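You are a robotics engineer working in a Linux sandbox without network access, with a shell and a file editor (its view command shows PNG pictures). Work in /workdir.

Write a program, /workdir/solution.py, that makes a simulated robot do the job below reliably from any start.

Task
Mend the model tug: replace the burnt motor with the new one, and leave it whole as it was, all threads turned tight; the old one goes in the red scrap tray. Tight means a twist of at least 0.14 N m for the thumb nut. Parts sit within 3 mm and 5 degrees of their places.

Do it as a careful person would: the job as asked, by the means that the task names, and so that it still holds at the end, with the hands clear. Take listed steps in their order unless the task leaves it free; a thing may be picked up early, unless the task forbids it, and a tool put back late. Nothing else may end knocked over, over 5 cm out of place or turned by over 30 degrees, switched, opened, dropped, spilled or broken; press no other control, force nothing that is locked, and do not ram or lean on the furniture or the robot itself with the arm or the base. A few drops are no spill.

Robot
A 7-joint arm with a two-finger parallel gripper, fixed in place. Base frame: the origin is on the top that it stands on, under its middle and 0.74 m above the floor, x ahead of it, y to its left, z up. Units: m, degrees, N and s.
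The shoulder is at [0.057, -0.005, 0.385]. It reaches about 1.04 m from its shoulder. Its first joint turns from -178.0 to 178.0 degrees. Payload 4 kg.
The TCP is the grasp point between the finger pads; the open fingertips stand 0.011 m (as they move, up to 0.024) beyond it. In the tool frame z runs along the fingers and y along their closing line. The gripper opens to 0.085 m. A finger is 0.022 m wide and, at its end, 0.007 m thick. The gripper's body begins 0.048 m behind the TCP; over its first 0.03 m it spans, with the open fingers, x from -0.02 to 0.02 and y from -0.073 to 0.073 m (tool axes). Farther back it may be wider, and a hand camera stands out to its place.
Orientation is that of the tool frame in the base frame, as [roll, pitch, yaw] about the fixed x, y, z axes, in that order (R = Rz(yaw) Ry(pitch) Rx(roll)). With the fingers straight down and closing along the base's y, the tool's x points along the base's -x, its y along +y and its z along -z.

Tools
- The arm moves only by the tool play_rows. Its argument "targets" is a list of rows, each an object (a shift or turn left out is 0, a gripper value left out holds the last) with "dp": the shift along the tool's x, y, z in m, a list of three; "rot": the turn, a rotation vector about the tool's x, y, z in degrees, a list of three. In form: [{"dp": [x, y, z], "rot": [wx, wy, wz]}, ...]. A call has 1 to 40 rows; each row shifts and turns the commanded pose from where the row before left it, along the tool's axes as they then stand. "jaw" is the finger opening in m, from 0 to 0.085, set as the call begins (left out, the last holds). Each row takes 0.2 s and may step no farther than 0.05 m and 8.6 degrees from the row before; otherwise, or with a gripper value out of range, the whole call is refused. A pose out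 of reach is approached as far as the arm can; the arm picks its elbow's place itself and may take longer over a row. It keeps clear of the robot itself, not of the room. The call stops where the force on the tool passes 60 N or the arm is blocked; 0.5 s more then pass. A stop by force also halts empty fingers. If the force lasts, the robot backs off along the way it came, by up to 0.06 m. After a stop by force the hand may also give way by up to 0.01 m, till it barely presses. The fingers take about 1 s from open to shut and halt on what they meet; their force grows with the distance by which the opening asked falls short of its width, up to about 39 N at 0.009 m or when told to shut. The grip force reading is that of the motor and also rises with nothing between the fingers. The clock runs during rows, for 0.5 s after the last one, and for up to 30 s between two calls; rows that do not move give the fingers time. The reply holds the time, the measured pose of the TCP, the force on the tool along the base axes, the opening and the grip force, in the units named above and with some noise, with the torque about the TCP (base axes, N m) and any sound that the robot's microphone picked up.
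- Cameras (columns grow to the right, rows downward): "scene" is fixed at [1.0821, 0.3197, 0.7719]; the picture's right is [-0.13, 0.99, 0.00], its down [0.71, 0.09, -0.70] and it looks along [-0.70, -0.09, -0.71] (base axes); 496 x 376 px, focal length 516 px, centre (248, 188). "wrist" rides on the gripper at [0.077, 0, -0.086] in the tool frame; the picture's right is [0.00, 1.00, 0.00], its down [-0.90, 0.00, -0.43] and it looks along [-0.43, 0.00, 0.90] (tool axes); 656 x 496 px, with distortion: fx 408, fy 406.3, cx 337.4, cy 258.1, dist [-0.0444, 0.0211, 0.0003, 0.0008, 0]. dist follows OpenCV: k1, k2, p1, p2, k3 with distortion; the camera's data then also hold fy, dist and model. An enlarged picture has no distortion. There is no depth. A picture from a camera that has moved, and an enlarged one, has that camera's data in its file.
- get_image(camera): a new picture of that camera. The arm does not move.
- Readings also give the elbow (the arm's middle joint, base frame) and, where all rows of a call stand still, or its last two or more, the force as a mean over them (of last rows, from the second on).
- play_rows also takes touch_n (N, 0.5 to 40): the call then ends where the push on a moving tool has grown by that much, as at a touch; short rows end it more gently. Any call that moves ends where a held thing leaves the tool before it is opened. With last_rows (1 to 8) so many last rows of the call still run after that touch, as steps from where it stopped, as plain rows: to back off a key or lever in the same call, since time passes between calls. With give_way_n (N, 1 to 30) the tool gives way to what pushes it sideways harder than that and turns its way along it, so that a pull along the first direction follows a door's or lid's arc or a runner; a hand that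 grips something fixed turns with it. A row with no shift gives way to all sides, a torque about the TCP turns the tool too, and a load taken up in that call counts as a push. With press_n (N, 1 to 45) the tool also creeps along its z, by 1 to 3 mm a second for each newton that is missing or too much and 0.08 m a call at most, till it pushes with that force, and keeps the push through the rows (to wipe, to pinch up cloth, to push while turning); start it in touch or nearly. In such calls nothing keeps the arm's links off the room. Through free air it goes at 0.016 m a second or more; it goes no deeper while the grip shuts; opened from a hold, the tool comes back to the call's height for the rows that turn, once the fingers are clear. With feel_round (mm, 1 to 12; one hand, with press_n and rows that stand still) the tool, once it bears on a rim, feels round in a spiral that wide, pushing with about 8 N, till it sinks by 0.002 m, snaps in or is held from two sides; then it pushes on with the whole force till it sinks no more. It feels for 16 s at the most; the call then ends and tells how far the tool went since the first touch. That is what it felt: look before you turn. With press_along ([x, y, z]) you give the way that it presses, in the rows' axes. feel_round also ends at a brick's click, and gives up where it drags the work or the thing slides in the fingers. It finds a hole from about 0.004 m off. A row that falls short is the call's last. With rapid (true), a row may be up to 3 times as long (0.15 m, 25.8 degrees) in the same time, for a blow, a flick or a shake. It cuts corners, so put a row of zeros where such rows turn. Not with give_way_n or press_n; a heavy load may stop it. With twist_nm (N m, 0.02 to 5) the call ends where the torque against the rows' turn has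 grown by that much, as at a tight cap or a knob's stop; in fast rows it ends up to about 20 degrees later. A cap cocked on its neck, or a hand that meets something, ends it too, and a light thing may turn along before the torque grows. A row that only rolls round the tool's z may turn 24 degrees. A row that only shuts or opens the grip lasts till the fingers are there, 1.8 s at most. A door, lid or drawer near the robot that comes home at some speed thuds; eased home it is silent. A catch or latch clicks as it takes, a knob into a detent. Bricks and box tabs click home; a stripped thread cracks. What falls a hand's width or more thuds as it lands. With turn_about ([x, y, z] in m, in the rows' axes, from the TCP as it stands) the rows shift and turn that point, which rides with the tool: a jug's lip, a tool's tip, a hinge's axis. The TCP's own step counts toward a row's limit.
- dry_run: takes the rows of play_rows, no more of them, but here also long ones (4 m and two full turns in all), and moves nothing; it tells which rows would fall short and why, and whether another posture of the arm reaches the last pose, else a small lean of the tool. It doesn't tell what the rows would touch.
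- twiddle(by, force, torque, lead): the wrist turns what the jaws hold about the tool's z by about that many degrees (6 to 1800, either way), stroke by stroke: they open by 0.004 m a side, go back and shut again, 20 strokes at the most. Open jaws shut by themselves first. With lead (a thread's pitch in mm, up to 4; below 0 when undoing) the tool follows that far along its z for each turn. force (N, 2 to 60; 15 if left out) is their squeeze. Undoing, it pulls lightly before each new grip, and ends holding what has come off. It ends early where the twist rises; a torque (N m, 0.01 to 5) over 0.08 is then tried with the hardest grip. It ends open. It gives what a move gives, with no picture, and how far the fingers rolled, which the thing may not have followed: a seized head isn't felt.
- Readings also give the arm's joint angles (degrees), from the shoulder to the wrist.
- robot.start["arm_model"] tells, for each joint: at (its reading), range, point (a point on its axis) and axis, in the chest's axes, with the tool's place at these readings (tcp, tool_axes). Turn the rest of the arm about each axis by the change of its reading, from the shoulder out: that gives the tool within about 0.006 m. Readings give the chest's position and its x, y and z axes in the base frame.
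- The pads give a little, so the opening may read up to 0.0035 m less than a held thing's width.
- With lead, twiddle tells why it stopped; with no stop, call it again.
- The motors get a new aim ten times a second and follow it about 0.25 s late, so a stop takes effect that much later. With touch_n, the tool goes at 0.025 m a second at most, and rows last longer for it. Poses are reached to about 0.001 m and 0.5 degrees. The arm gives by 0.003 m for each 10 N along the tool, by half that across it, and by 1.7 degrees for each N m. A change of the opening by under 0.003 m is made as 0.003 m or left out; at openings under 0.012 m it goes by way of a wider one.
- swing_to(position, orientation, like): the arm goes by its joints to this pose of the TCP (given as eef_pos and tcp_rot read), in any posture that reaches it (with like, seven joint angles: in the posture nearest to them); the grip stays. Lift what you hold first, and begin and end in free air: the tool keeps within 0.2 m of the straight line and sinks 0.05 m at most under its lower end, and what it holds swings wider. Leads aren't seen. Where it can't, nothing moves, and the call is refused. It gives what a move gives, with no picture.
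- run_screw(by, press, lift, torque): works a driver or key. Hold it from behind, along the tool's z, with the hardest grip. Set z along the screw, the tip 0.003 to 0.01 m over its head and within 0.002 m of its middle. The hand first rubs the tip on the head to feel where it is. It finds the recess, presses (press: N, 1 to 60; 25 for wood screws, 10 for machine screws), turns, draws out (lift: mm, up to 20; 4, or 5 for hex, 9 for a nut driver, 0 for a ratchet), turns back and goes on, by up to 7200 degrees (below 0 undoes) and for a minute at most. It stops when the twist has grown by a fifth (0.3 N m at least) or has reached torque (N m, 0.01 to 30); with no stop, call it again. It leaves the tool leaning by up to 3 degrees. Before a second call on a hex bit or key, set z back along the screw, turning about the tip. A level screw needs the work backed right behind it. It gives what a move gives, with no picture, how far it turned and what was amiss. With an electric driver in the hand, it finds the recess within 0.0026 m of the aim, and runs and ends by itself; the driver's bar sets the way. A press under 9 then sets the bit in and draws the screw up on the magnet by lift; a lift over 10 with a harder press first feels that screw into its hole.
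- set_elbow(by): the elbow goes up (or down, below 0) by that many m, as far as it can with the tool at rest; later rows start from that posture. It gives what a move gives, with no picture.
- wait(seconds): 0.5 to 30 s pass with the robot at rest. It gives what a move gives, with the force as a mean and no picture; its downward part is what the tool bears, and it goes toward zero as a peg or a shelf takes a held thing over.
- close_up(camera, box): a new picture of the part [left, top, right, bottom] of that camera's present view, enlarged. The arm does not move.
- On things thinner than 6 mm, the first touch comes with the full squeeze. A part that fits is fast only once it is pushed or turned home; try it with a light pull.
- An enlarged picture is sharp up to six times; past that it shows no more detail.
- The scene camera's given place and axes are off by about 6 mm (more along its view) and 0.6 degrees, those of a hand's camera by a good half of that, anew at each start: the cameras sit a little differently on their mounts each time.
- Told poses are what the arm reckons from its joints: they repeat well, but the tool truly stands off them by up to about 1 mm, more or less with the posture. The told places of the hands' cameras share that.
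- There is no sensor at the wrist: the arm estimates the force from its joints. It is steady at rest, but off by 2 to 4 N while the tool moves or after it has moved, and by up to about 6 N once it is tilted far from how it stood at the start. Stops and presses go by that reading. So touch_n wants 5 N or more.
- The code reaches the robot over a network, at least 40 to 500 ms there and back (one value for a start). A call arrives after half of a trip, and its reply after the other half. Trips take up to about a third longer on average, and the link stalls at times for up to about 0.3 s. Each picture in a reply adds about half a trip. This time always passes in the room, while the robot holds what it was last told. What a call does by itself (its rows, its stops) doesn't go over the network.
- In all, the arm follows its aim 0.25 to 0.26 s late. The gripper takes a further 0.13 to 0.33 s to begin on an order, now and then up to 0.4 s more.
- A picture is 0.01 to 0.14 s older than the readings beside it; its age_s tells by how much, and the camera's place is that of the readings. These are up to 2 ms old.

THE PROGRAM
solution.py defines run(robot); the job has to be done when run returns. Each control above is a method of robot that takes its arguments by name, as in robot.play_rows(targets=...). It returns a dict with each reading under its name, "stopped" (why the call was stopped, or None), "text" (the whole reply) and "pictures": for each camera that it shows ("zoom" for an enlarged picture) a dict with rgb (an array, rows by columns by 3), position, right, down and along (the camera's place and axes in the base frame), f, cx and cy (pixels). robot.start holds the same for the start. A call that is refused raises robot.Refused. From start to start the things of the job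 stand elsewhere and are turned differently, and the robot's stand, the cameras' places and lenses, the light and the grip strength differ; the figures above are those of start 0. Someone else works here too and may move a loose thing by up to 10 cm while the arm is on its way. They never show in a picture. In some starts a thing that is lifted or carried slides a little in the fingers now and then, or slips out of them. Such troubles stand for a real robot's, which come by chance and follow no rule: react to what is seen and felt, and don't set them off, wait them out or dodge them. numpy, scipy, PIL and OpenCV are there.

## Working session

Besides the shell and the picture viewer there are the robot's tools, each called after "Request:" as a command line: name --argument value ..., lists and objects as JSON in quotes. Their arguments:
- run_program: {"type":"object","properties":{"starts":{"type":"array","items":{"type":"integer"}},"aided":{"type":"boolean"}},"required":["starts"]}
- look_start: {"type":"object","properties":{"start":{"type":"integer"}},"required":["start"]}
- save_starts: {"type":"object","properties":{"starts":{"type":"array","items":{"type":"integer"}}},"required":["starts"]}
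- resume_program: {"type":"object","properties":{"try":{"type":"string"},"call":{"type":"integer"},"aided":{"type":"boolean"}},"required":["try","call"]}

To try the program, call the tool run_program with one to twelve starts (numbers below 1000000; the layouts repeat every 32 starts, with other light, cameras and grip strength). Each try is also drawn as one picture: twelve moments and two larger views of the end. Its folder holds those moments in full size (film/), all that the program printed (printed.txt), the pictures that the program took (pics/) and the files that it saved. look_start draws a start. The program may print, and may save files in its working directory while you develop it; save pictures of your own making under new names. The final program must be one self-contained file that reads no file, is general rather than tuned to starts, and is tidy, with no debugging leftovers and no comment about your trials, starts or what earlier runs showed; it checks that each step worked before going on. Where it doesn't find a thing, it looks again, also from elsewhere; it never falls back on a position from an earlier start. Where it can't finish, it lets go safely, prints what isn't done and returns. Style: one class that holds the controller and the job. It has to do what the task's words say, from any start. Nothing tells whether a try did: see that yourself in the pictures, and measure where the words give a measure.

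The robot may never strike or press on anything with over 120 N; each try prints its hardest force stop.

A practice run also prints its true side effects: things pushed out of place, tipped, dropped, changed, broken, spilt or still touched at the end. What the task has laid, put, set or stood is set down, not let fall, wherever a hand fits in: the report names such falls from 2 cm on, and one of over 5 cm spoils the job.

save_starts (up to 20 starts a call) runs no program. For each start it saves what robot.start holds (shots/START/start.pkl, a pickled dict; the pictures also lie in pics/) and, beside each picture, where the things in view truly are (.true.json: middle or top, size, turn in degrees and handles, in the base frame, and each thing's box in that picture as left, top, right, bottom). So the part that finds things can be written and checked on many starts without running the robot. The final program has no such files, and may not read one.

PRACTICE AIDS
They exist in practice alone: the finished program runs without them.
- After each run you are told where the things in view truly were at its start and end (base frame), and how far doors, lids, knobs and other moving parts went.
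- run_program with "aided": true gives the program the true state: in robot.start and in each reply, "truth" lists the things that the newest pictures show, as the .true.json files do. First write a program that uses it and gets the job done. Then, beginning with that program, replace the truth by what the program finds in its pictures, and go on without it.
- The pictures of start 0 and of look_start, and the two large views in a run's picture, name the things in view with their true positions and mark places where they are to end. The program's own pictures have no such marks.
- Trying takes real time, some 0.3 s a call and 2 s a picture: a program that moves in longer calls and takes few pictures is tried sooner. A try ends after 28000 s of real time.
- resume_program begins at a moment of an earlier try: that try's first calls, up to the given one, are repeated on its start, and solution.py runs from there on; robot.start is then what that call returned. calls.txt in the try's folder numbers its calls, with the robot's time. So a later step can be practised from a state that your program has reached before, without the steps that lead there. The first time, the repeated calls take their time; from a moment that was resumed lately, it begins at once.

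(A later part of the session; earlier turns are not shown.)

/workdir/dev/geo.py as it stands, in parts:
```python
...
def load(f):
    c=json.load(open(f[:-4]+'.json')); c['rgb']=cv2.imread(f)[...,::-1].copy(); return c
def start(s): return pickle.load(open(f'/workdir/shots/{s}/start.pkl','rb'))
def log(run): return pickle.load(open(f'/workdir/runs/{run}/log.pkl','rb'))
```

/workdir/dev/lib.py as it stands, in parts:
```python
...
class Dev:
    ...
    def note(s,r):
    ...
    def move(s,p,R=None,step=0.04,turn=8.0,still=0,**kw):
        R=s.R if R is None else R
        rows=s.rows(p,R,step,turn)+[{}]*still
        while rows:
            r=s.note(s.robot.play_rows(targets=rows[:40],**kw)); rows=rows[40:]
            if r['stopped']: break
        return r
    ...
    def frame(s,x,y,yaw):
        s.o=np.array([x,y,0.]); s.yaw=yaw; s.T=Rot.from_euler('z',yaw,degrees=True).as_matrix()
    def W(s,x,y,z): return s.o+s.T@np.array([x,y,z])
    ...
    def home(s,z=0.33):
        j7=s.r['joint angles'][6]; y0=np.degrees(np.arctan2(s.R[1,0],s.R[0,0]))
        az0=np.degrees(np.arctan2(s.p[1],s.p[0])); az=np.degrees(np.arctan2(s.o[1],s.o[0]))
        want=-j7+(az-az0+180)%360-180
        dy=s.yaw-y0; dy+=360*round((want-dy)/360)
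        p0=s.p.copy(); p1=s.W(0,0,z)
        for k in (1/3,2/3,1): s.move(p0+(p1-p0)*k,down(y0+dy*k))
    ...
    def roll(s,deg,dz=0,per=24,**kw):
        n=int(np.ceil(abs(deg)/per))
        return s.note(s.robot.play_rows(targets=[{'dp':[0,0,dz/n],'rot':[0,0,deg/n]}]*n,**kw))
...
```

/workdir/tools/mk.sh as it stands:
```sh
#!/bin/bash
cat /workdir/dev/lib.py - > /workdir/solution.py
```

View /workdir/view/a.png

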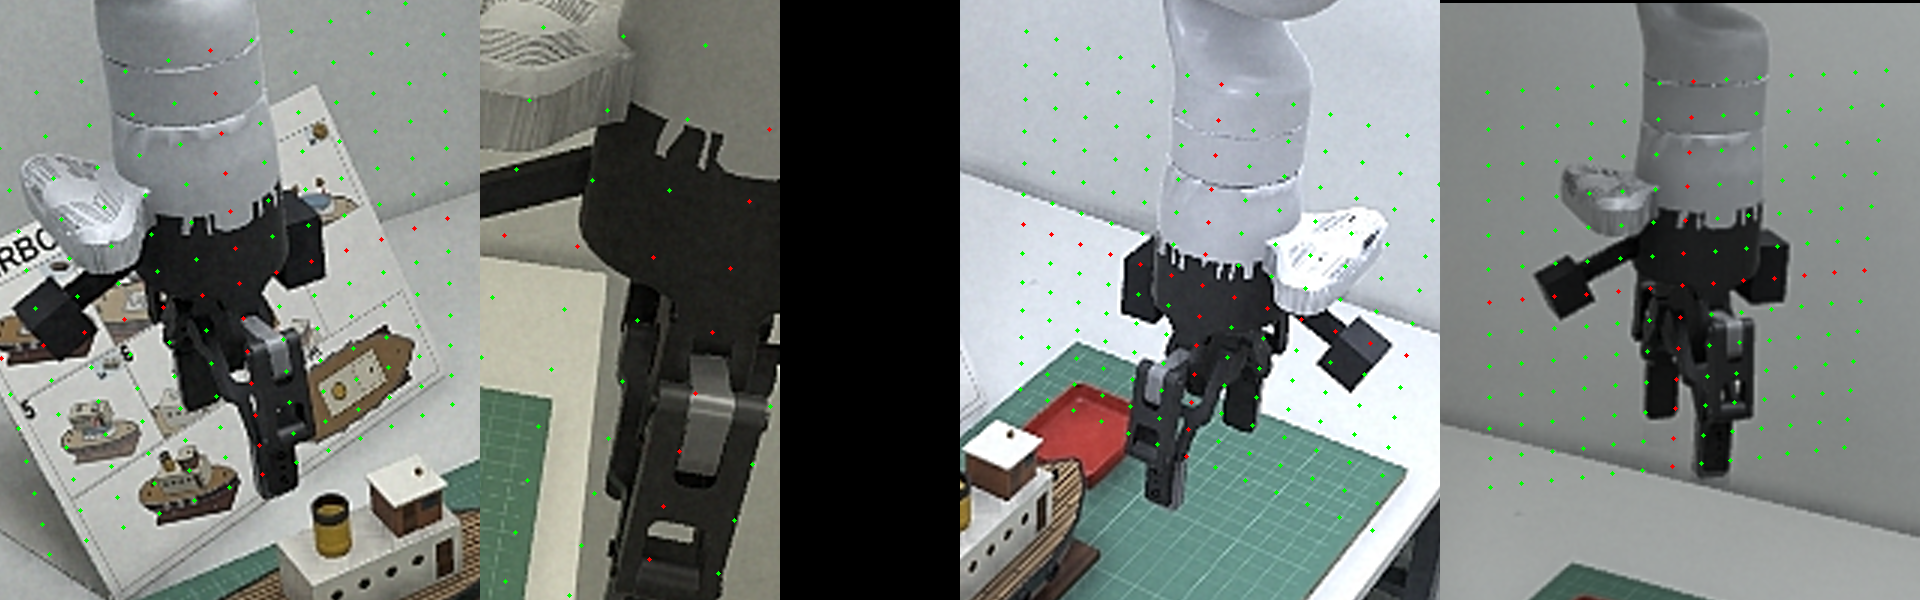

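```bash
cd /workdir
tools/mk.sh <<'E'
import pickle
LOG=[]
class Lost(Exception): pass
def run(robot):
    d=Dev(robot); h=d.truth['tug deckhouse']; d.frame(*h['centre'][:2],h['yaw'])
    F=open('detail.txt','w')
    def det(*a): print(*a,file=F,flush=True)
    def pic(tag,cam='wrist'):
        p=d.pic(cam); p=dict(p); p['rgb']=cv2.imencode('.png',p['rgb'])[1]; LOG.append(dict(tag=tag,pic=p,p=d.p,R=d.R,o=d.r['opening'],truth=d.truth,j=d.r['joint angles'])); return p
    def where(n,near=None):
        c=[(d.L(t['centre']),(t['yaw']-d.yaw+180)%360-180,t['tilt']) for k,t in d.truth.items() if k.strip("'")==n]
        if not c: return None
        return min(c,key=lambda w:np.linalg.norm(w[0]-near)) if near is not None else c[0]
    def go(*a,**k):
        r=d.go(*a,**k)
        if r['stopped'] and 'changed by as much' not in r['stopped']: print('STOP',r['t'],d.L(d.p),r['stopped'][:90],r['opening']); 
        if d.held and r['opening']<d.held-0.004: raise Lost()
        return r
    d.held=0
    def rel(tag,n):
        pic(tag); w=where(n,d.L(d.p))
        if w is None: return None
        q=d.R.T@(d.W(*w[0])-d.p); det(tag,(q*1000).round(0),round(w[1]-d.a()),w[2],d.r['opening'])
        return q,w[2]
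    spec={'tug deckhouse':(0.085,0.058,0,0.019),'thumb nut':(0.036,0.0205,0,0.019),'blue motor clamp':(0.06,0.044,0,0.019),'new motor':(0.04,0.024,0.006,0.019),'burnt motor':(0.04,0.024,0.006,0.019)}
    def take(n,near):
        jaw,w,dx,dz=spec[n]; near=np.array(near,float)
        for k in range(3):
            go(near[0]-0.02,near[1],0.18,jaw=jaw); pic('look '+n); m=where(n,near)
            if m is None: pic('look','scene'); m=where(n,near)
            if np.linalg.norm(m[0]-near)>0.006: print('found',n,near,'->',m)
            if m[2]>12 and n!='thumb nut': raise SystemExit
            a=0 if 'nut' in n else m[1]; x=m[0][0]+dx*np.cos(np.radians(a)); y=m[0][1]+dx*np.sin(np.radians(a)); a=(a+90)%180-90; z=m[0][2]+dz; near=m[0]
            go(x,y,0.18,a=a); go(x,y,z+(0.06 if 'house' in n else 0.035),a=a); pic('pre '+n); m2=where(n,near)
            if m2 is None or np.linalg.norm(m2[0]-near)>0.003: print('moved',n,m,m2); go(x,y,0.18,a=a); near=near if m2 is None else m2[0]; continue
            go(x,y,z,a=a,step=0.02,fix=1); d.jaw(0); d.held=w; d.q0=rel('grip '+n,n); go(x,y,0.175,a=a,step=0.02); return
        raise SystemExit
    def put(n,x,y,z,a=0):
        jaw,w,dx,dz=spec[n]
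        go(x,y,0.175,a=a); q=rel('over '+n,n); go(x,y,z+dz+(0.055 if 'house' in n and z>0.05 else 0.028),a=a,step=0.03); q=rel('low '+n,n)
        if q is not None and d.q0 is not None and (np.abs(q[0]-d.q0[0]).max()>0.0017 or q[1]>1): print('slid',n,((q[0]-d.q0[0])*1000).round(0),q[1])
        if q is not None:
            e=q[0][0]-(-dx*(1 if abs((where(n,d.L(d.p))[1]-a+180)%360-180)<90 else -1)); 
            if abs(e)>0.0012: x-=e
            dz=q[0][2]
        go(x,y,d.L(d.p)[2],a=a,fix=1); r=go(x,y,z+dz-0.006,a=a,step=0.003,touch_n=10); rel('set '+n,n); det('  z',d.p[2]-z-dz)
        if abs(d.p[2]-z-dz)>0.003: print('bad set',n,d.p[2]-z-dz)
        d.held=0
    def away(n): d.jaw(spec[n][0]); d.move([d.p[0],d.p[1],0.18])
    def shift(n,src,dst,held=False):
        for k in range(3):
            try:
                if not held: take(n,src)
                held=False; put(n,*dst); return
            except Lost:
                d.held=0; at=d.L(d.p); snd=d.r.get('sound'); d.note(robot.wait(seconds=2)); pic('lost '+n); pic('lost','scene'); m=where(n,at)
                print('LOST',n,'at',at,snd,'now',m, where('yellow funnel') if 'house' in n else '', where('tug wheelhouse') if 'house' in n else ''); 
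                if m is None: raise SystemExit
                src=m[0]; away(n)
    S=[(0.04,0.013),(-0.04,-0.013)]
    try:
        d.home(0.32); pic('high'); pic('scene','scene'); m0=where('new motor')
        for a in (0,-80,80): d.go(0,0,0.215,a=a); pic('closed')
        shift('tug deckhouse',(0,0,0.102),(0.11,-0.15,0.04)); away('tug deckhouse')
        for a in (80,-80,0): d.go(0,0,0.165,a=a); pic('open')
        NP=[(0.01,-0.11,0.017),(0.01,-0.17,0.017)]; CP=(-0.08,-0.17,0.014)
        for (x,y),np_ in zip(S,NP):
            go(x,y,0.16,jaw=0.034); d.roll(157.5); a=d.a(); go(x,y,0.129,a=a,fix=1,step=0.015); pic('nut at')
            for i in range(7):
                if i: d.jaw(0.031); d.roll(315)
                d.jaw(0); d.roll(-315,dz=-0.315/360)
            r=d.move(d.p+[0,0,0.01],step=0.003,touch_n=8)
            if r['stopped']: print('nut stuck'); raise SystemExit
            d.held=0.0205; d.q0=rel('grip nut','thumb nut'); d.move([d.p[0],d.p[1],0.175]); d.roll(d.a()%360 if d.a()%360<200 else d.a())
            shift('thumb nut',None,np_,held=True); away('thumb nut')
        shift('blue motor clamp',(0,0,0.099),CP); away('blue motor clamp')
        shift('burnt motor',(-0.006,0,0.085),(0.235,0.05,0.024)); away('burnt motor'); pic('tray')
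        for a in (0,): d.go(-0.02,0,0.16,a=a); pic('bed')
        shift('new motor',m0[0],(0,0,0.085)); away('new motor'); d.go(-0.02,0,0.16); pic('bed motor')
        shift('blue motor clamp',CP,(0,0,0.099)); away('blue motor clamp'); d.go(-0.02,0,0.16); pic('bed clamp')
        for (x,y),np_ in zip(S,NP):
            shift('thumb nut',np_,(x,y,0.116)); y0=where('thumb nut',d.L(d.p))[1]
            d.roll(135,dz=0.0004)
            z=d.p[2]; r=d.move(d.p+[0,0,0.005],step=0.002,touch_n=8); det('pull',r['stopped'] is not None,d.p[2]-z,r['wrist_force']); 
            if not r['stopped']: print('not engaged')
            d.move([d.p[0],d.p[1],z])
            for i in range(6):
                d.jaw(0.031); d.roll(-315 if i else -292.5); d.go(x,y,max(0.129,0.135-0.000875*(i+1)),a=d.a()); d.jaw(0); d.roll(315,dz=0.0004)
            pic('run'); det('rundown',y0,where('thumb nut',d.L(d.p))); d.jaw(0.034); d.move([d.p[0],d.p[1],0.16]); d.roll(-180)
        for rnd in range(4):
            x,y=S[(rnd+1)%2]; go(x,y,0.16,a=0); d.roll(-150); go(x,y,0.129,a=d.a(),fix=1); d.jaw(0); pic('tight'); y0=where('thumb nut',d.L(d.p))[1]; seq=[]; low=False; rises=0
            for i in range(20):
                r=d.roll(15); o=r['opening']; seq.append((round(o*1000,1),r['moment'][2]))
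                if 'sound' in r: print('SOUND',r['sound'])
                if o<0.0209: low=True
                elif o>0.0214 and low: low=False; rises+=1
                if rises==2: break
            pic('tight'); det('tight',rnd,(y0-where('thumb nut',d.L(d.p))[1]+30)%360-30,seq,where('blue motor clamp'))
            d.jaw(0.034); d.move([d.p[0],d.p[1],0.16])
        d.go(0,0,0.165); pic('open')
        shift('tug deckhouse',(0.11,-0.15,0.04),(0,0,0.102)); away('tug deckhouse'); d.go(0,0,0.215); pic('closed')
    except SystemExit: print('gave up',d.r['t'])
    finally:
        pickle.dump(LOG,open('log.pkl','wb'))
E
python3 - <<'E'
s=open('/workdir/dev/geo.py').read()
s=s.replace("def log(run): return pickle.load(open(f'/workdir/runs/{run}/log.pkl','rb'))","""def log(run):
    L=pickle.load(open(f'/workdir/runs/{run}/log.pkl','rb'))
    for l in L:
        if l['pic']['rgb'].ndim<3: l['pic']['rgb']=cv2.imdecode(l['pic']['rgb'],1)
    return L""")
open('/workdir/dev/geo.py','w').write(s)
E
df -h /workdir | tail -1
```

```text
/dev/vda        252G  2.0G   80G   3% /
```

Request:
run_program --starts '[4,36,68,33,37,41,43,44,48,50,53,58]' --aided true

```text
start 4: the program ran to its end; ended at 780 s after 433 calls; force stops 0; side effects: none; picture: runs/020_start4/film.png
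truly, at the start (base frame, m): new motor middle [0.281, -0.174, 0.02], turned 24.0 degrees; tug deckhouse middle [0.51, -0.143, 0.102], turned 0.0 degrees; tug wheelhouse middle [0.544, -0.143, 0.143], turned 0.0 degrees; yellow funnel middle [0.48, -0.143, 0.143], turned 0.0 degrees; tug tray top [0.745, -0.093, 0.014], turned 0.0 degrees; leaflet middle [0.559, 0.166, 0.133], turned -9.0 degrees; tug hull middle [0.51, -0.143, 0.062], turned 0.0 degrees; tug repair board middle [0.51, -0.173, 0.005], turned 0.0 degrees; red scrap tray middle [0.745, -0.093, 0.021], turned 0.0 degrees
truly, at the end (base frame, m): tug deckhouse middle [0.51, -0.143, 0.102], turned 0.0 degrees; tug wheelhouse middle [0.544, -0.143, 0.143], turned 0.0 degrees; yellow funnel middle [0.48, -0.143, 0.143], turned 0.0 degrees; burnt motor middle [0.739, -0.093, 0.024], turned 0.0 degrees; tug tray top [0.745, -0.094, 0.014], turned 0.0 degrees; tug hull middle [0.51, -0.142, 0.062], turned 0.0 degrees; tug repair board middle [0.51, -0.174, 0.005], turned 0.0 degrees; red scrap tray middle [0.745, -0.094, 0.021], turned 0.0 degrees; leaflet middle [0.559, 0.166, 0.133], turned -9.0 degrees
slid new motor [ 2. -2. -2.] 3

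start 36: the program ran to its end; ended at 678 s after 450 calls; force stops 0; side effects: none; picture: runs/020_start36/film.png
truly, at the start (base frame, m): new motor middle [0.281, -0.174, 0.02], turned 24.0 degrees; tug deckhouse middle [0.51, -0.143, 0.102], turned 0.0 degrees; tug wheelhouse middle [0.544, -0.143, 0.143], turned 0.0 degrees; yellow funnel middle [0.48, -0.143, 0.143], turned 0.0 degrees; tug tray top [0.745, -0.093, 0.014], turned 0.0 degrees; tug hull middle [0.51, -0.143, 0.062], turned 0.0 degrees; tug repair board middle [0.51, -0.173, 0.005], turned 0.0 degrees; red scrap tray middle [0.745, -0.093, 0.021], turned 0.0 degrees
truly, at the end (base frame, m): blue motor clamp middle [0.505, -0.154, 0.099], turned -10.0 degrees; tug deckhouse middle [0.517, 0.004, 0.04], turned 5.0 degrees; tug wheelhouse middle [0.496, 0.059, 0.019], turned -12.0 degrees; yellow funnel middle [0.452, 0.066, 0.013], turned -88.0 degrees; thumb nut middle [0.464, -0.161, 0.11], turned 77.0 degrees; thumb nut middle [0.547, -0.148, 0.11], turned -152.0 degrees; burnt motor middle [0.738, -0.093, 0.024], turned 0.0 degrees; tug tray top [0.745, -0.094, 0.014], turned 0.0 degrees; tug hull middle [0.505, -0.154, 0.062], turned -10.0 degrees; tug repair board middle [0.51, -0.173, 0.005], turned 0.0 degrees; red scrap tray middle [0.745, -0.094, 0.021], turned 0.0 degrees; leaflet middle [0.559, 0.166, 0.133], turned -9.0 degrees
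bad set new motor 0.004911770733358325
bad set blue motor clamp 0.004998226972326058
not engaged
bad set tug deckhouse 0.04450075448046199

start 68: the program ran to its end; ended at 798 s after 452 calls; force stops 0; side effects: none; picture: runs/020_start68/film.png
truly, at the start (base frame, m): new motor middle [0.281, -0.174, 0.02], turned 24.0 degrees; tug deckhouse middle [0.51, -0.143, 0.102], turned 0.0 degrees; tug wheelhouse middle [0.544, -0.143, 0.143], turned 0.0 degrees; yellow funnel middle [0.48, -0.143, 0.143], turned 0.0 degrees; tug tray top [0.745, -0.093, 0.014], turned 0.0 degrees; tug hull middle [0.51, -0.143, 0.062], turned 0.0 degrees; tug repair board middle [0.51, -0.173, 0.005], turned 0.0 degrees
truly, at the end (base frame, m): tug deckhouse middle [0.515, -0.147, 0.106], turned -4.0 degrees; tug wheelhouse middle [0.552, -0.149, 0.145], turned -4.0 degrees; yellow funnel middle [0.489, -0.144, 0.149], turned -8.0 degrees; burnt motor middle [0.738, -0.094, 0.024], turned 0.0 degrees; tug tray top [0.745, -0.093, 0.014], turned 0.0 degrees; tug hull middle [0.509, -0.146, 0.062], turned -5.0 degrees; tug repair board middle [0.51, -0.173, 0.005], turned 0.0 degrees; red scrap tray middle [0.745, -0.093, 0.021], turned 0.0 degrees; leaflet middle [0.559, 0.166, 0.133], turned -9.0 degrees
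STOP 274.9 [ 0.0107 -0.1728  0.0481] stopped in row 9: the held thing left the tool; the commanded pose is now the measured one 0.0
LOST thumb nut at [ 0.0107 -0.1728  0.0481] None now (array([ 0.011, -0.168,  0.017]), -112.0, 0)  
bad set tug deckhouse 0.030804724680776472

start 33: the program ran to its end; ended at 719 s after 458 calls; force stops 0; side effects: none; picture: runs/020_start33/film.png
truly, at the start (base frame, m): new motor middle [0.319, -0.109, 0.02], turned -37.0 degrees; tug deckhouse middle [0.51, -0.143, 0.102], turned 0.0 degrees; tug wheelhouse middle [0.544, -0.143, 0.143], turned 0.0 degrees; yellow funnel middle [0.48, -0.143, 0.143], turned 0.0 degrees; tug tray top [0.745, -0.093, 0.014], turned 0.0 degrees; tug hull middle [0.51, -0.143, 0.062], turned 0.0 degrees; leaflet middle [0.545, 0.121, 0.133], turned 0.0 degrees; tug repair board middle [0.51, -0.173, 0.005], turned 0.0 degrees; red scrap tray middle [0.745, -0.093, 0.021], turned 0.0 degrees
truly, at the end (base frame, m): tug deckhouse middle [0.509, -0.144, 0.102], turned -1.0 degrees; tug wheelhouse middle [0.543, -0.145, 0.143], turned -1.0 degrees; yellow funnel middle [0.479, -0.143, 0.143], turned -2.0 degrees; burnt motor middle [0.741, -0.093, 0.024], turned 0.0 degrees; tug tray top [0.745, -0.093, 0.014], turned 0.0 degrees; tug hull middle [0.51, -0.144, 0.062], turned -1.0 degrees; tug repair board middle [0.51, -0.173, 0.005], turned 0.0 degrees; leaflet middle [0.545, 0.121, 0.133], turned 0.0 degrees; red scrap tray middle [0.745, -0.093, 0.021], turned 0.0 degrees
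STOP 316.0 [-0.1859  0.03    0.1258] stopped in row 5: the held thing left the tool; the commanded pose is now the measured one 0.0
LOST new motor at [-0.1859  0.03    0.1258] None now (array([-0.183,  0.035,  0.02 ]), -38.0, 0)  
bad set tug deckhouse 0.007198472218353565

start 37: the program ran to its end; ended at 698 s after 464 calls; force stops 0; side effects: none; picture: runs/020_start37/film.png
truly, at the start (base frame, m): new motor middle [0.277, -0.115, 0.02], turned 117.0 degrees; tug deckhouse middle [0.51, -0.043, 0.102], turned 0.0 degrees; tug wheelhouse middle [0.544, -0.043, 0.143], turned 0.0 degrees; yellow funnel middle [0.48, -0.043, 0.143], turned 0.0 degrees; tug tray top [0.745, 0.007, 0.014], turned 0.0 degrees; tug hull middle [0.51, -0.043, 0.062], turned 0.0 degrees; tug repair board middle [0.51, -0.073, 0.005], turned 0.0 degrees
truly, at the end (base frame, m): new motor middle [0.487, -0.04, 0.088], turned 175.0 degrees; blue motor clamp middle [0.501, 0.007, 0.094], turned -77.0 degrees; tug deckhouse middle [0.545, -0.177, 0.039], turned 19.0 degrees; tug wheelhouse middle [0.587, -0.228, 0.028], turned 33.0 degrees; yellow funnel middle [0.544, -0.235, 0.03], turned 17.0 degrees; thumb nut middle [0.424, 0.075, 0.02], turned 28.0 degrees; thumb nut middle [0.523, -0.029, 0.11], turned 25.0 degrees; burnt motor middle [0.751, 0.009, 0.024], turned 0.0 degrees; tug tray top [0.755, 0.008, 0.014], turned 0.0 degrees; tug hull middle [0.482, -0.039, 0.062], turned -4.0 degrees; tug repair board middle [0.521, -0.073, 0.005], turned 0.0 degrees; red scrap tray middle [0.755, 0.008, 0.021], turned 0.0 degrees; leaflet middle [0.508, 0.25, 0.133], turned 1.0 degrees
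bad set new motor 0.004589733087109572
bad set blue motor clamp 0.004699859432259427
bad set thumb nut 0.015102404157498892
not engaged
found tug deckhouse [ 0.11 -0.15  0.04] -> (array([ 0.123, -0.15 ,  0.04 ]), 1.0, 0)
bad set tug deckhouse 0.04439912641872651

start 41: the program ran to its end; ended at 726 s after 506 calls; force stops 1, the hardest at 60 N; side effects: none; picture: runs/020_start41/film.png
truly, at the start (base frame, m): new motor middle [0.033, 0.302, 0.02], turned 70.0 degrees; tug deckhouse middle [0.143, 0.51, 0.102], turned 90.0 degrees; tug wheelhouse middle [0.143, 0.544, 0.143], turned 90.0 degrees; yellow funnel middle [0.143, 0.48, 0.143], turned 90.0 degrees; tug tray top [0.093, 0.745, 0.014], turned 90.0 degrees; tug hull middle [0.143, 0.51, 0.062], turned 90.0 degrees; tug repair board middle [0.173, 0.51, 0.005], turned 90.0 degrees; leaflet middle [-0.132, 0.507, 0.133], turned 94.0 degrees
truly, at the end (base frame, m): new motor middle [0.086, 0.228, 0.02], turned 71.0 degrees; tug deckhouse middle [0.142, 0.509, 0.102], turned 90.0 degrees; tug wheelhouse middle [0.142, 0.543, 0.143], turned 90.0 degrees; yellow funnel middle [0.142, 0.48, 0.143], turned 89.0 degrees; burnt motor middle [0.097, 0.737, 0.024], turned 95.0 degrees; tug tray top [0.093, 0.745, 0.014], turned 90.0 degrees; tug hull middle [0.142, 0.51, 0.062], turned 90.0 degrees; tug repair board middle [0.173, 0.51, 0.005], turned 90.0 degrees; leaflet middle [-0.132, 0.507, 0.133], turned 94.0 degrees; red scrap tray middle [0.093, 0.745, 0.021], turned 90.0 degrees
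slid tug deckhouse [-0. -0.  8.] 2
bad set burnt motor 0.03184690432182922
moved new motor (array([-0.208,  0.11 ,  0.02 ]), -20.0, 0) (array([-0.255,  0.076,  0.02 ]), -20.0, 0)
found new motor [-0.255  0.076  0.02 ] -> (array([-0.282,  0.057,  0.02 ]), -19.0, 0)
LOST new motor at [-0.2768  0.0557  0.1755] None now (array([-0.282,  0.057,  0.02 ]), -19.0, 0)  
LOST new motor at [-0.2763  0.0547  0.1752] None now (array([-0.282,  0.057,  0.02 ]), -19.0, 0)  
LOST new motor at [-0.2773  0.0552  0.1755] None now (array([-0.282,  0.057,  0.02 ]), -19.0, 0)  
bad set blue motor clamp -0.0056974146497888005
STOP 377.7 [ 0.0111 -0.1107  0.1182] stopped in row 5: the held thing left the tool; the commanded pose is now the measured one 0.0
LOST thumb nut at [ 0.0111 -0.1107  0.1182] None now (array([ 0.013, -0.146,  0.017]), 123.0, 180)  
STOP 391.6 [ 0.0122 -0.1434  0.0757] stopped in row 3: the held thing left the tool; the commanded pose is now the measured one 0.0
LOST thumb nut at [ 0.0122 -0.1434  0.0757] None now (array([ 0.01 , -0.138,  0.017]), 117.0, 180)  
STOP 402.0 [ 0.0108 -0.139   0.0394] stopped in row 1: the force on the tool passed its limit at 60 N (the readings are from af 0.0372
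slid thumb nut [-1. -0.  0.] 179
bad set thumb nut -0.005304703121770858
not engaged
bad set tug deckhouse 0.007104001520871317

start 43: the program ran to its end; ended at 856 s after 485 calls; force stops 0; side effects: none; picture: runs/020_start43/film.png
truly, at the start (base frame, m): new motor middle [0.264, -0.115, 0.02], turned 44.0 degrees; tug deckhouse middle [0.51, -0.043, 0.102], turned 0.0 degrees; tug wheelhouse middle [0.544, -0.043, 0.143], turned 0.0 degrees; yellow funnel middle [0.48, -0.043, 0.143], turned 0.0 degrees; tug tray top [0.745, 0.007, 0.014], turned 0.0 degrees; tug hull middle [0.51, -0.043, 0.062], turned 0.0 degrees; tug repair board middle [0.51, -0.073, 0.005], turned 0.0 degrees; leaflet middle [0.544, 0.268, 0.133], turned -15.0 degrees
truly, at the end (base frame, m): new motor middle [0.264, -0.115, 0.02], turned 44.0 degrees; tug deckhouse middle [0.51, -0.044, 0.102], turned 0.0 degrees; tug wheelhouse middle [0.544, -0.043, 0.143], turned -1.0 degrees; yellow funnel middle [0.48, -0.043, 0.143], turned -1.0 degrees; thumb nut middle [0.475, -0.122, 0.017], turned 100.0 degrees; burnt motor middle [0.74, 0.007, 0.024], turned 0.0 degrees; tug tray top [0.745, 0.007, 0.014], turned 0.0 degrees; tug hull middle [0.51, -0.044, 0.062], turned 0.0 degrees; tug repair board middle [0.51, -0.073, 0.005], turned 0.0 degrees; red scrap tray middle [0.745, 0.007, 0.021], turned 0.0 degrees; leaflet middle [0.544, 0.268, 0.133], turned -15.0 degrees
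LOST new motor at [-0.2421 -0.0672  0.1755] None now (array([-0.246, -0.072,  0.02 ]), 44.0, 0)  
LOST new motor at [-0.2413 -0.0684  0.1755] None now (array([-0.246, -0.072,  0.02 ]), 44.0, 0)  
LOST new motor at [-0.241  -0.0689  0.1761] None now (array([-0.246, -0.072,  0.02 ]), 44.0, 0)  
bad set blue motor clamp -0.005597936366312988
STOP 577.9 [ 0.0077 -0.1684  0.1754] stopped in row 7: the held thing left the tool; the commanded pose is now the measured one 0.0
LOST thumb nut at [ 0.0077 -0.1684  0.1754] None now (array([-0.002, -0.179,  0.02 ]), -40.0, 90)  
slid thumb nut [-1.  1. -0.] 90
bad set thumb nut 0.008598807665717401
not engaged

start 44: the program ran to its end; ended at 650 s after 431 calls; force stops 0; side effects: none; picture: runs/020_start44/film.png
truly, at the start (base frame, m): new motor middle [0.273, -0.194, 0.02], turned -11.0 degrees; tug deckhouse middle [0.51, -0.143, 0.102], turned 0.0 degrees; tug wheelhouse middle [0.544, -0.143, 0.143], turned 0.0 degrees; yellow funnel middle [0.48, -0.143, 0.143], turned 0.0 degrees; tug tray top [0.745, -0.093, 0.014], turned 0.0 degrees; tug hull middle [0.51, -0.143, 0.062], turned 0.0 degrees
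truly, at the end (base frame, m): tug deckhouse middle [0.509, -0.142, 0.102], turned 0.0 degrees; tug wheelhouse middle [0.543, -0.142, 0.143], turned 0.0 degrees; yellow funnel middle [0.479, -0.142, 0.143], turned -5.0 degrees; burnt motor middle [0.74, -0.093, 0.024], turned 0.0 degrees; tug tray top [0.745, -0.094, 0.014], turned 0.0 degrees; tug hull middle [0.51, -0.142, 0.062], turned 0.0 degrees; tug repair board middle [0.51, -0.174, 0.005], turned 0.0 degrees; leaflet middle [0.473, 0.128, 0.133], turned 1.0 degrees; red scrap tray middle [0.745, -0.094, 0.021], turned 0.0 degrees
bad set tug deckhouse 0.007797688183272158

start 48: the program crashed; ended at 610 s after 386 calls; force stops 0; side effects: tug hull is still touched; picture: runs/020_start48/film.png
truly, at the start (base frame, m): new motor middle [0.305, -0.164, 0.02], turned -92.0 degrees; tug deckhouse middle [0.51, -0.143, 0.102], turned 0.0 degrees; tug wheelhouse middle [0.544, -0.143, 0.143], turned 0.0 degrees; yellow funnel middle [0.48, -0.143, 0.143], turned 0.0 degrees; tug tray top [0.745, -0.093, 0.014], turned 0.0 degrees; tug hull middle [0.51, -0.143, 0.062], turned 0.0 degrees; leaflet middle [0.525, 0.171, 0.133], turned 18.0 degrees; tug repair board middle [0.51, -0.173, 0.005], turned 0.0 degrees; red scrap tray middle [0.745, -0.093, 0.021], turned 0.0 degrees
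truly, at the end (base frame, m): new motor middle [0.515, -0.144, 0.088], turned -180.0 degrees; blue motor clamp middle [0.51, -0.119, 0.106], turned -34.0 degrees; tug deckhouse middle [0.62, -0.294, 0.04], turned 0.0 degrees; tug wheelhouse middle [0.654, -0.294, 0.081], turned 0.0 degrees; yellow funnel middle [0.59, -0.294, 0.081], turned 0.0 degrees; thumb nut middle [0.524, 0.058, 0.01], turned 105.0 degrees; thumb nut middle [0.55, -0.13, 0.11], turned -162.0 degrees; burnt motor middle [0.739, -0.093, 0.024], turned 0.0 degrees; tug tray top [0.745, -0.093, 0.014], turned 0.0 degrees; tug hull middle [0.51, -0.143, 0.062], turned 0.0 degrees; tug repair board middle [0.51, -0.174, 0.005], turned 0.0 degrees; red scrap tray middle [0.745, -0.093, 0.021], turned 0.0 degrees; leaflet middle [0.525, 0.171, 0.133], turned 18.0 degrees
bad set new motor 0.00532992610961067
bad set blue motor clamp 0.004698993342514592
bad set thumb nut 0.012699749036063836
not engaged
Traceback (most recent call last):
  File "solution.py", line 172, in run
    x,y=S[(rnd+1)%2]; go(x,y,0.16,a=0); d.roll(-150); go(x,y,0.129,a=d.a(),fix=1); d.jaw(0); pic('tight'); y0=where('thumb nut',d.L(d.p))[1]; seq=[]; low=False; rises=0
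                                                                                                              ~~~~~~~~~~~~~~~~~~~~~~~~~~~^^^
TypeError: 'NoneType' object is not subscriptable

start 50: the program crashed; ended at 576 s after 351 calls; force stops 0; side effects: tug hull is still touched; picture: runs/020_start50/film.png
truly, at the start (base frame, m): new motor middle [0.041, 0.302, 0.02], turned -103.0 degrees; tug deckhouse middle [0.093, 0.51, 0.102], turned 90.0 degrees; tug wheelhouse middle [0.093, 0.544, 0.143], turned 90.0 degrees; yellow funnel middle [0.093, 0.48, 0.143], turned 90.0 degrees; tug tray top [0.043, 0.745, 0.014], turned 90.0 degrees; tug hull middle [0.093, 0.51, 0.062], turned 90.0 degrees; tug repair board middle [0.123, 0.51, 0.005], turned 90.0 degrees
truly, at the end (base frame, m): new motor middle [0.094, 0.514, 0.088], turned -91.0 degrees; blue motor clamp middle [0.07, 0.51, 0.105], turned 57.0 degrees; tug deckhouse middle [0.243, 0.621, 0.04], turned 89.0 degrees; tug wheelhouse middle [0.244, 0.655, 0.081], turned 89.0 degrees; yellow funnel middle [0.243, 0.591, 0.081], turned 89.0 degrees; burnt motor middle [0.043, 0.744, 0.024], turned 91.0 degrees; tug hull middle [0.093, 0.509, 0.062], turned 90.0 degrees; tug repair board middle [0.123, 0.51, 0.005], turned 90.0 degrees; red scrap tray middle [0.043, 0.745, 0.021], turned 90.0 degrees; leaflet middle [-0.22, 0.536, 0.133], turned 102.0 degrees
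bad set burnt motor 0.02635526419359662
bad set new motor 0.004717058066430774
bad set blue motor clamp 0.0048979616605576565
bad set thumb nut 0.011707684971954027
not engaged
Traceback (most recent call last):
  File "solution.py", line 179, in run
    pic('tight'); det('tight',rnd,(y0-where('thumb nut',d.L(d.p))[1]+30)%360-30,seq,where('blue motor clamp'))
                                      ~~~~~~~~~~~~~~~~~~~~~~~~~~~^^^
TypeError: 'NoneType' object is not subscriptable

start 53: the program ran to its end; ended at 695 s after 430 calls; force stops 0; side effects: none; picture: runs/020_start53/film.png
truly, at the start (base frame, m): new motor middle [0.238, 0.162, 0.02], turned 109.0 degrees; tug deckhouse middle [0.426, 0.295, 0.102], turned 45.0 degrees; tug wheelhouse middle [0.45, 0.319, 0.143], turned 45.0 degrees; yellow funnel middle [0.405, 0.274, 0.143], turned 45.0 degrees; tug tray top [0.557, 0.496, 0.014], turned 45.0 degrees; tug hull middle [0.426, 0.295, 0.062], turned 45.0 degrees; tug repair board middle [0.448, 0.274, 0.005], turned 45.0 degrees; red scrap tray middle [0.557, 0.496, 0.021], turned 45.0 degrees
truly, at the end (base frame, m): tug deckhouse middle [0.425, 0.295, 0.102], turned 44.0 degrees; tug wheelhouse middle [0.45, 0.318, 0.143], turned 44.0 degrees; yellow funnel middle [0.404, 0.273, 0.143], turned 44.0 degrees; burnt motor middle [0.554, 0.493, 0.024], turned 45.0 degrees; tug tray top [0.557, 0.497, 0.014], turned 45.0 degrees; tug hull middle [0.426, 0.295, 0.062], turned 44.0 degrees; tug repair board middle [0.448, 0.274, 0.005], turned 45.0 degrees; leaflet middle [0.268, 0.527, 0.133], turned 49.0 degrees; red scrap tray middle [0.557, 0.497, 0.021], turned 45.0 degrees

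start 58: the program ran to its end; ended at 731 s after 468 calls; force stops 0; side effects: none; picture: runs/020_start58/film.png
truly, at the start (base frame, m): new motor middle [0.273, -0.113, 0.02], turned -61.0 degrees; tug deckhouse middle [0.51, -0.043, 0.102], turned 0.0 degrees; tug wheelhouse middle [0.544, -0.043, 0.143], turned 0.0 degrees; yellow funnel middle [0.48, -0.043, 0.143], turned 0.0 degrees; tug tray top [0.745, 0.007, 0.014], turned 0.0 degrees; leaflet middle [0.604, 0.222, 0.133], turned 2.0 degrees
truly, at the end (base frame, m): tug deckhouse middle [0.512, -0.056, 0.116], turned 5.0 degrees; tug wheelhouse middle [0.549, -0.072, 0.152], turned 5.0 degrees; yellow funnel middle [0.5, -0.118, 0.023], turned 3.0 degrees; tug hull middle [0.51, -0.046, 0.062], turned -2.0 degrees; tug repair board middle [0.51, -0.073, 0.005], turned 0.0 degrees; red scrap tray middle [0.745, 0.007, 0.021], turned 0.0 degrees; leaflet middle [0.604, 0.222, 0.133], turned 2.0 degrees
STOP 27.6 [ 0.0045 -0.0051  0.1759] stopped in row 1: the held thing left the tool; the commanded pose is now the measured one 0.044
LOST tug deckhouse at [ 0.0045 -0.0051  0.1759] None now (array([ 0.   , -0.002,  0.103]), 0.0, 3) (array([-0.029, -0.004,  0.144]), 3.0, 3) (array([ 0.035, -0.004,  0.144]), 0.0, 3)
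STOP 299.4 [-0.0003  0.0005  0.1758] stopped in row 4: the held thing left the tool; the commanded pose is now the measured one 0.0
LOST burnt motor at [-0.0003  0.0005  0.1758] None now (array([-0.006,  0.001,  0.088]), -1.0, 7)  
slid burnt motor [-0.  0. -1.] 5
slid new motor [-0.  1. -1.] 3
not engaged
slid tug deckhouse [-0.  1.  5.] 1
bad set tug deckhouse 0.04470185712881874
```

```bash
cd /workdir; ls; ls dev tools; ls runs | tail -30
```

```text
dev
pics
runs
shots
solution.py
start0
tools
view
dev:
geo.py
lib.py

tools:
grid.py
mk.sh
mont.py
tab.py
013_start1
014_start1
015_start1
016_start1
017_start1
018_start1
019_start0
019_start11
019_start12
019_start16
019_start2
019_start3
019_start4
019_start5
019_start6
019_start7
019_start8
019_start9
020_start33
020_start36
020_start37
020_start4
020_start41
020_start43
020_start44
020_start48
020_start50
020_start53
020_start58
020_start68
```

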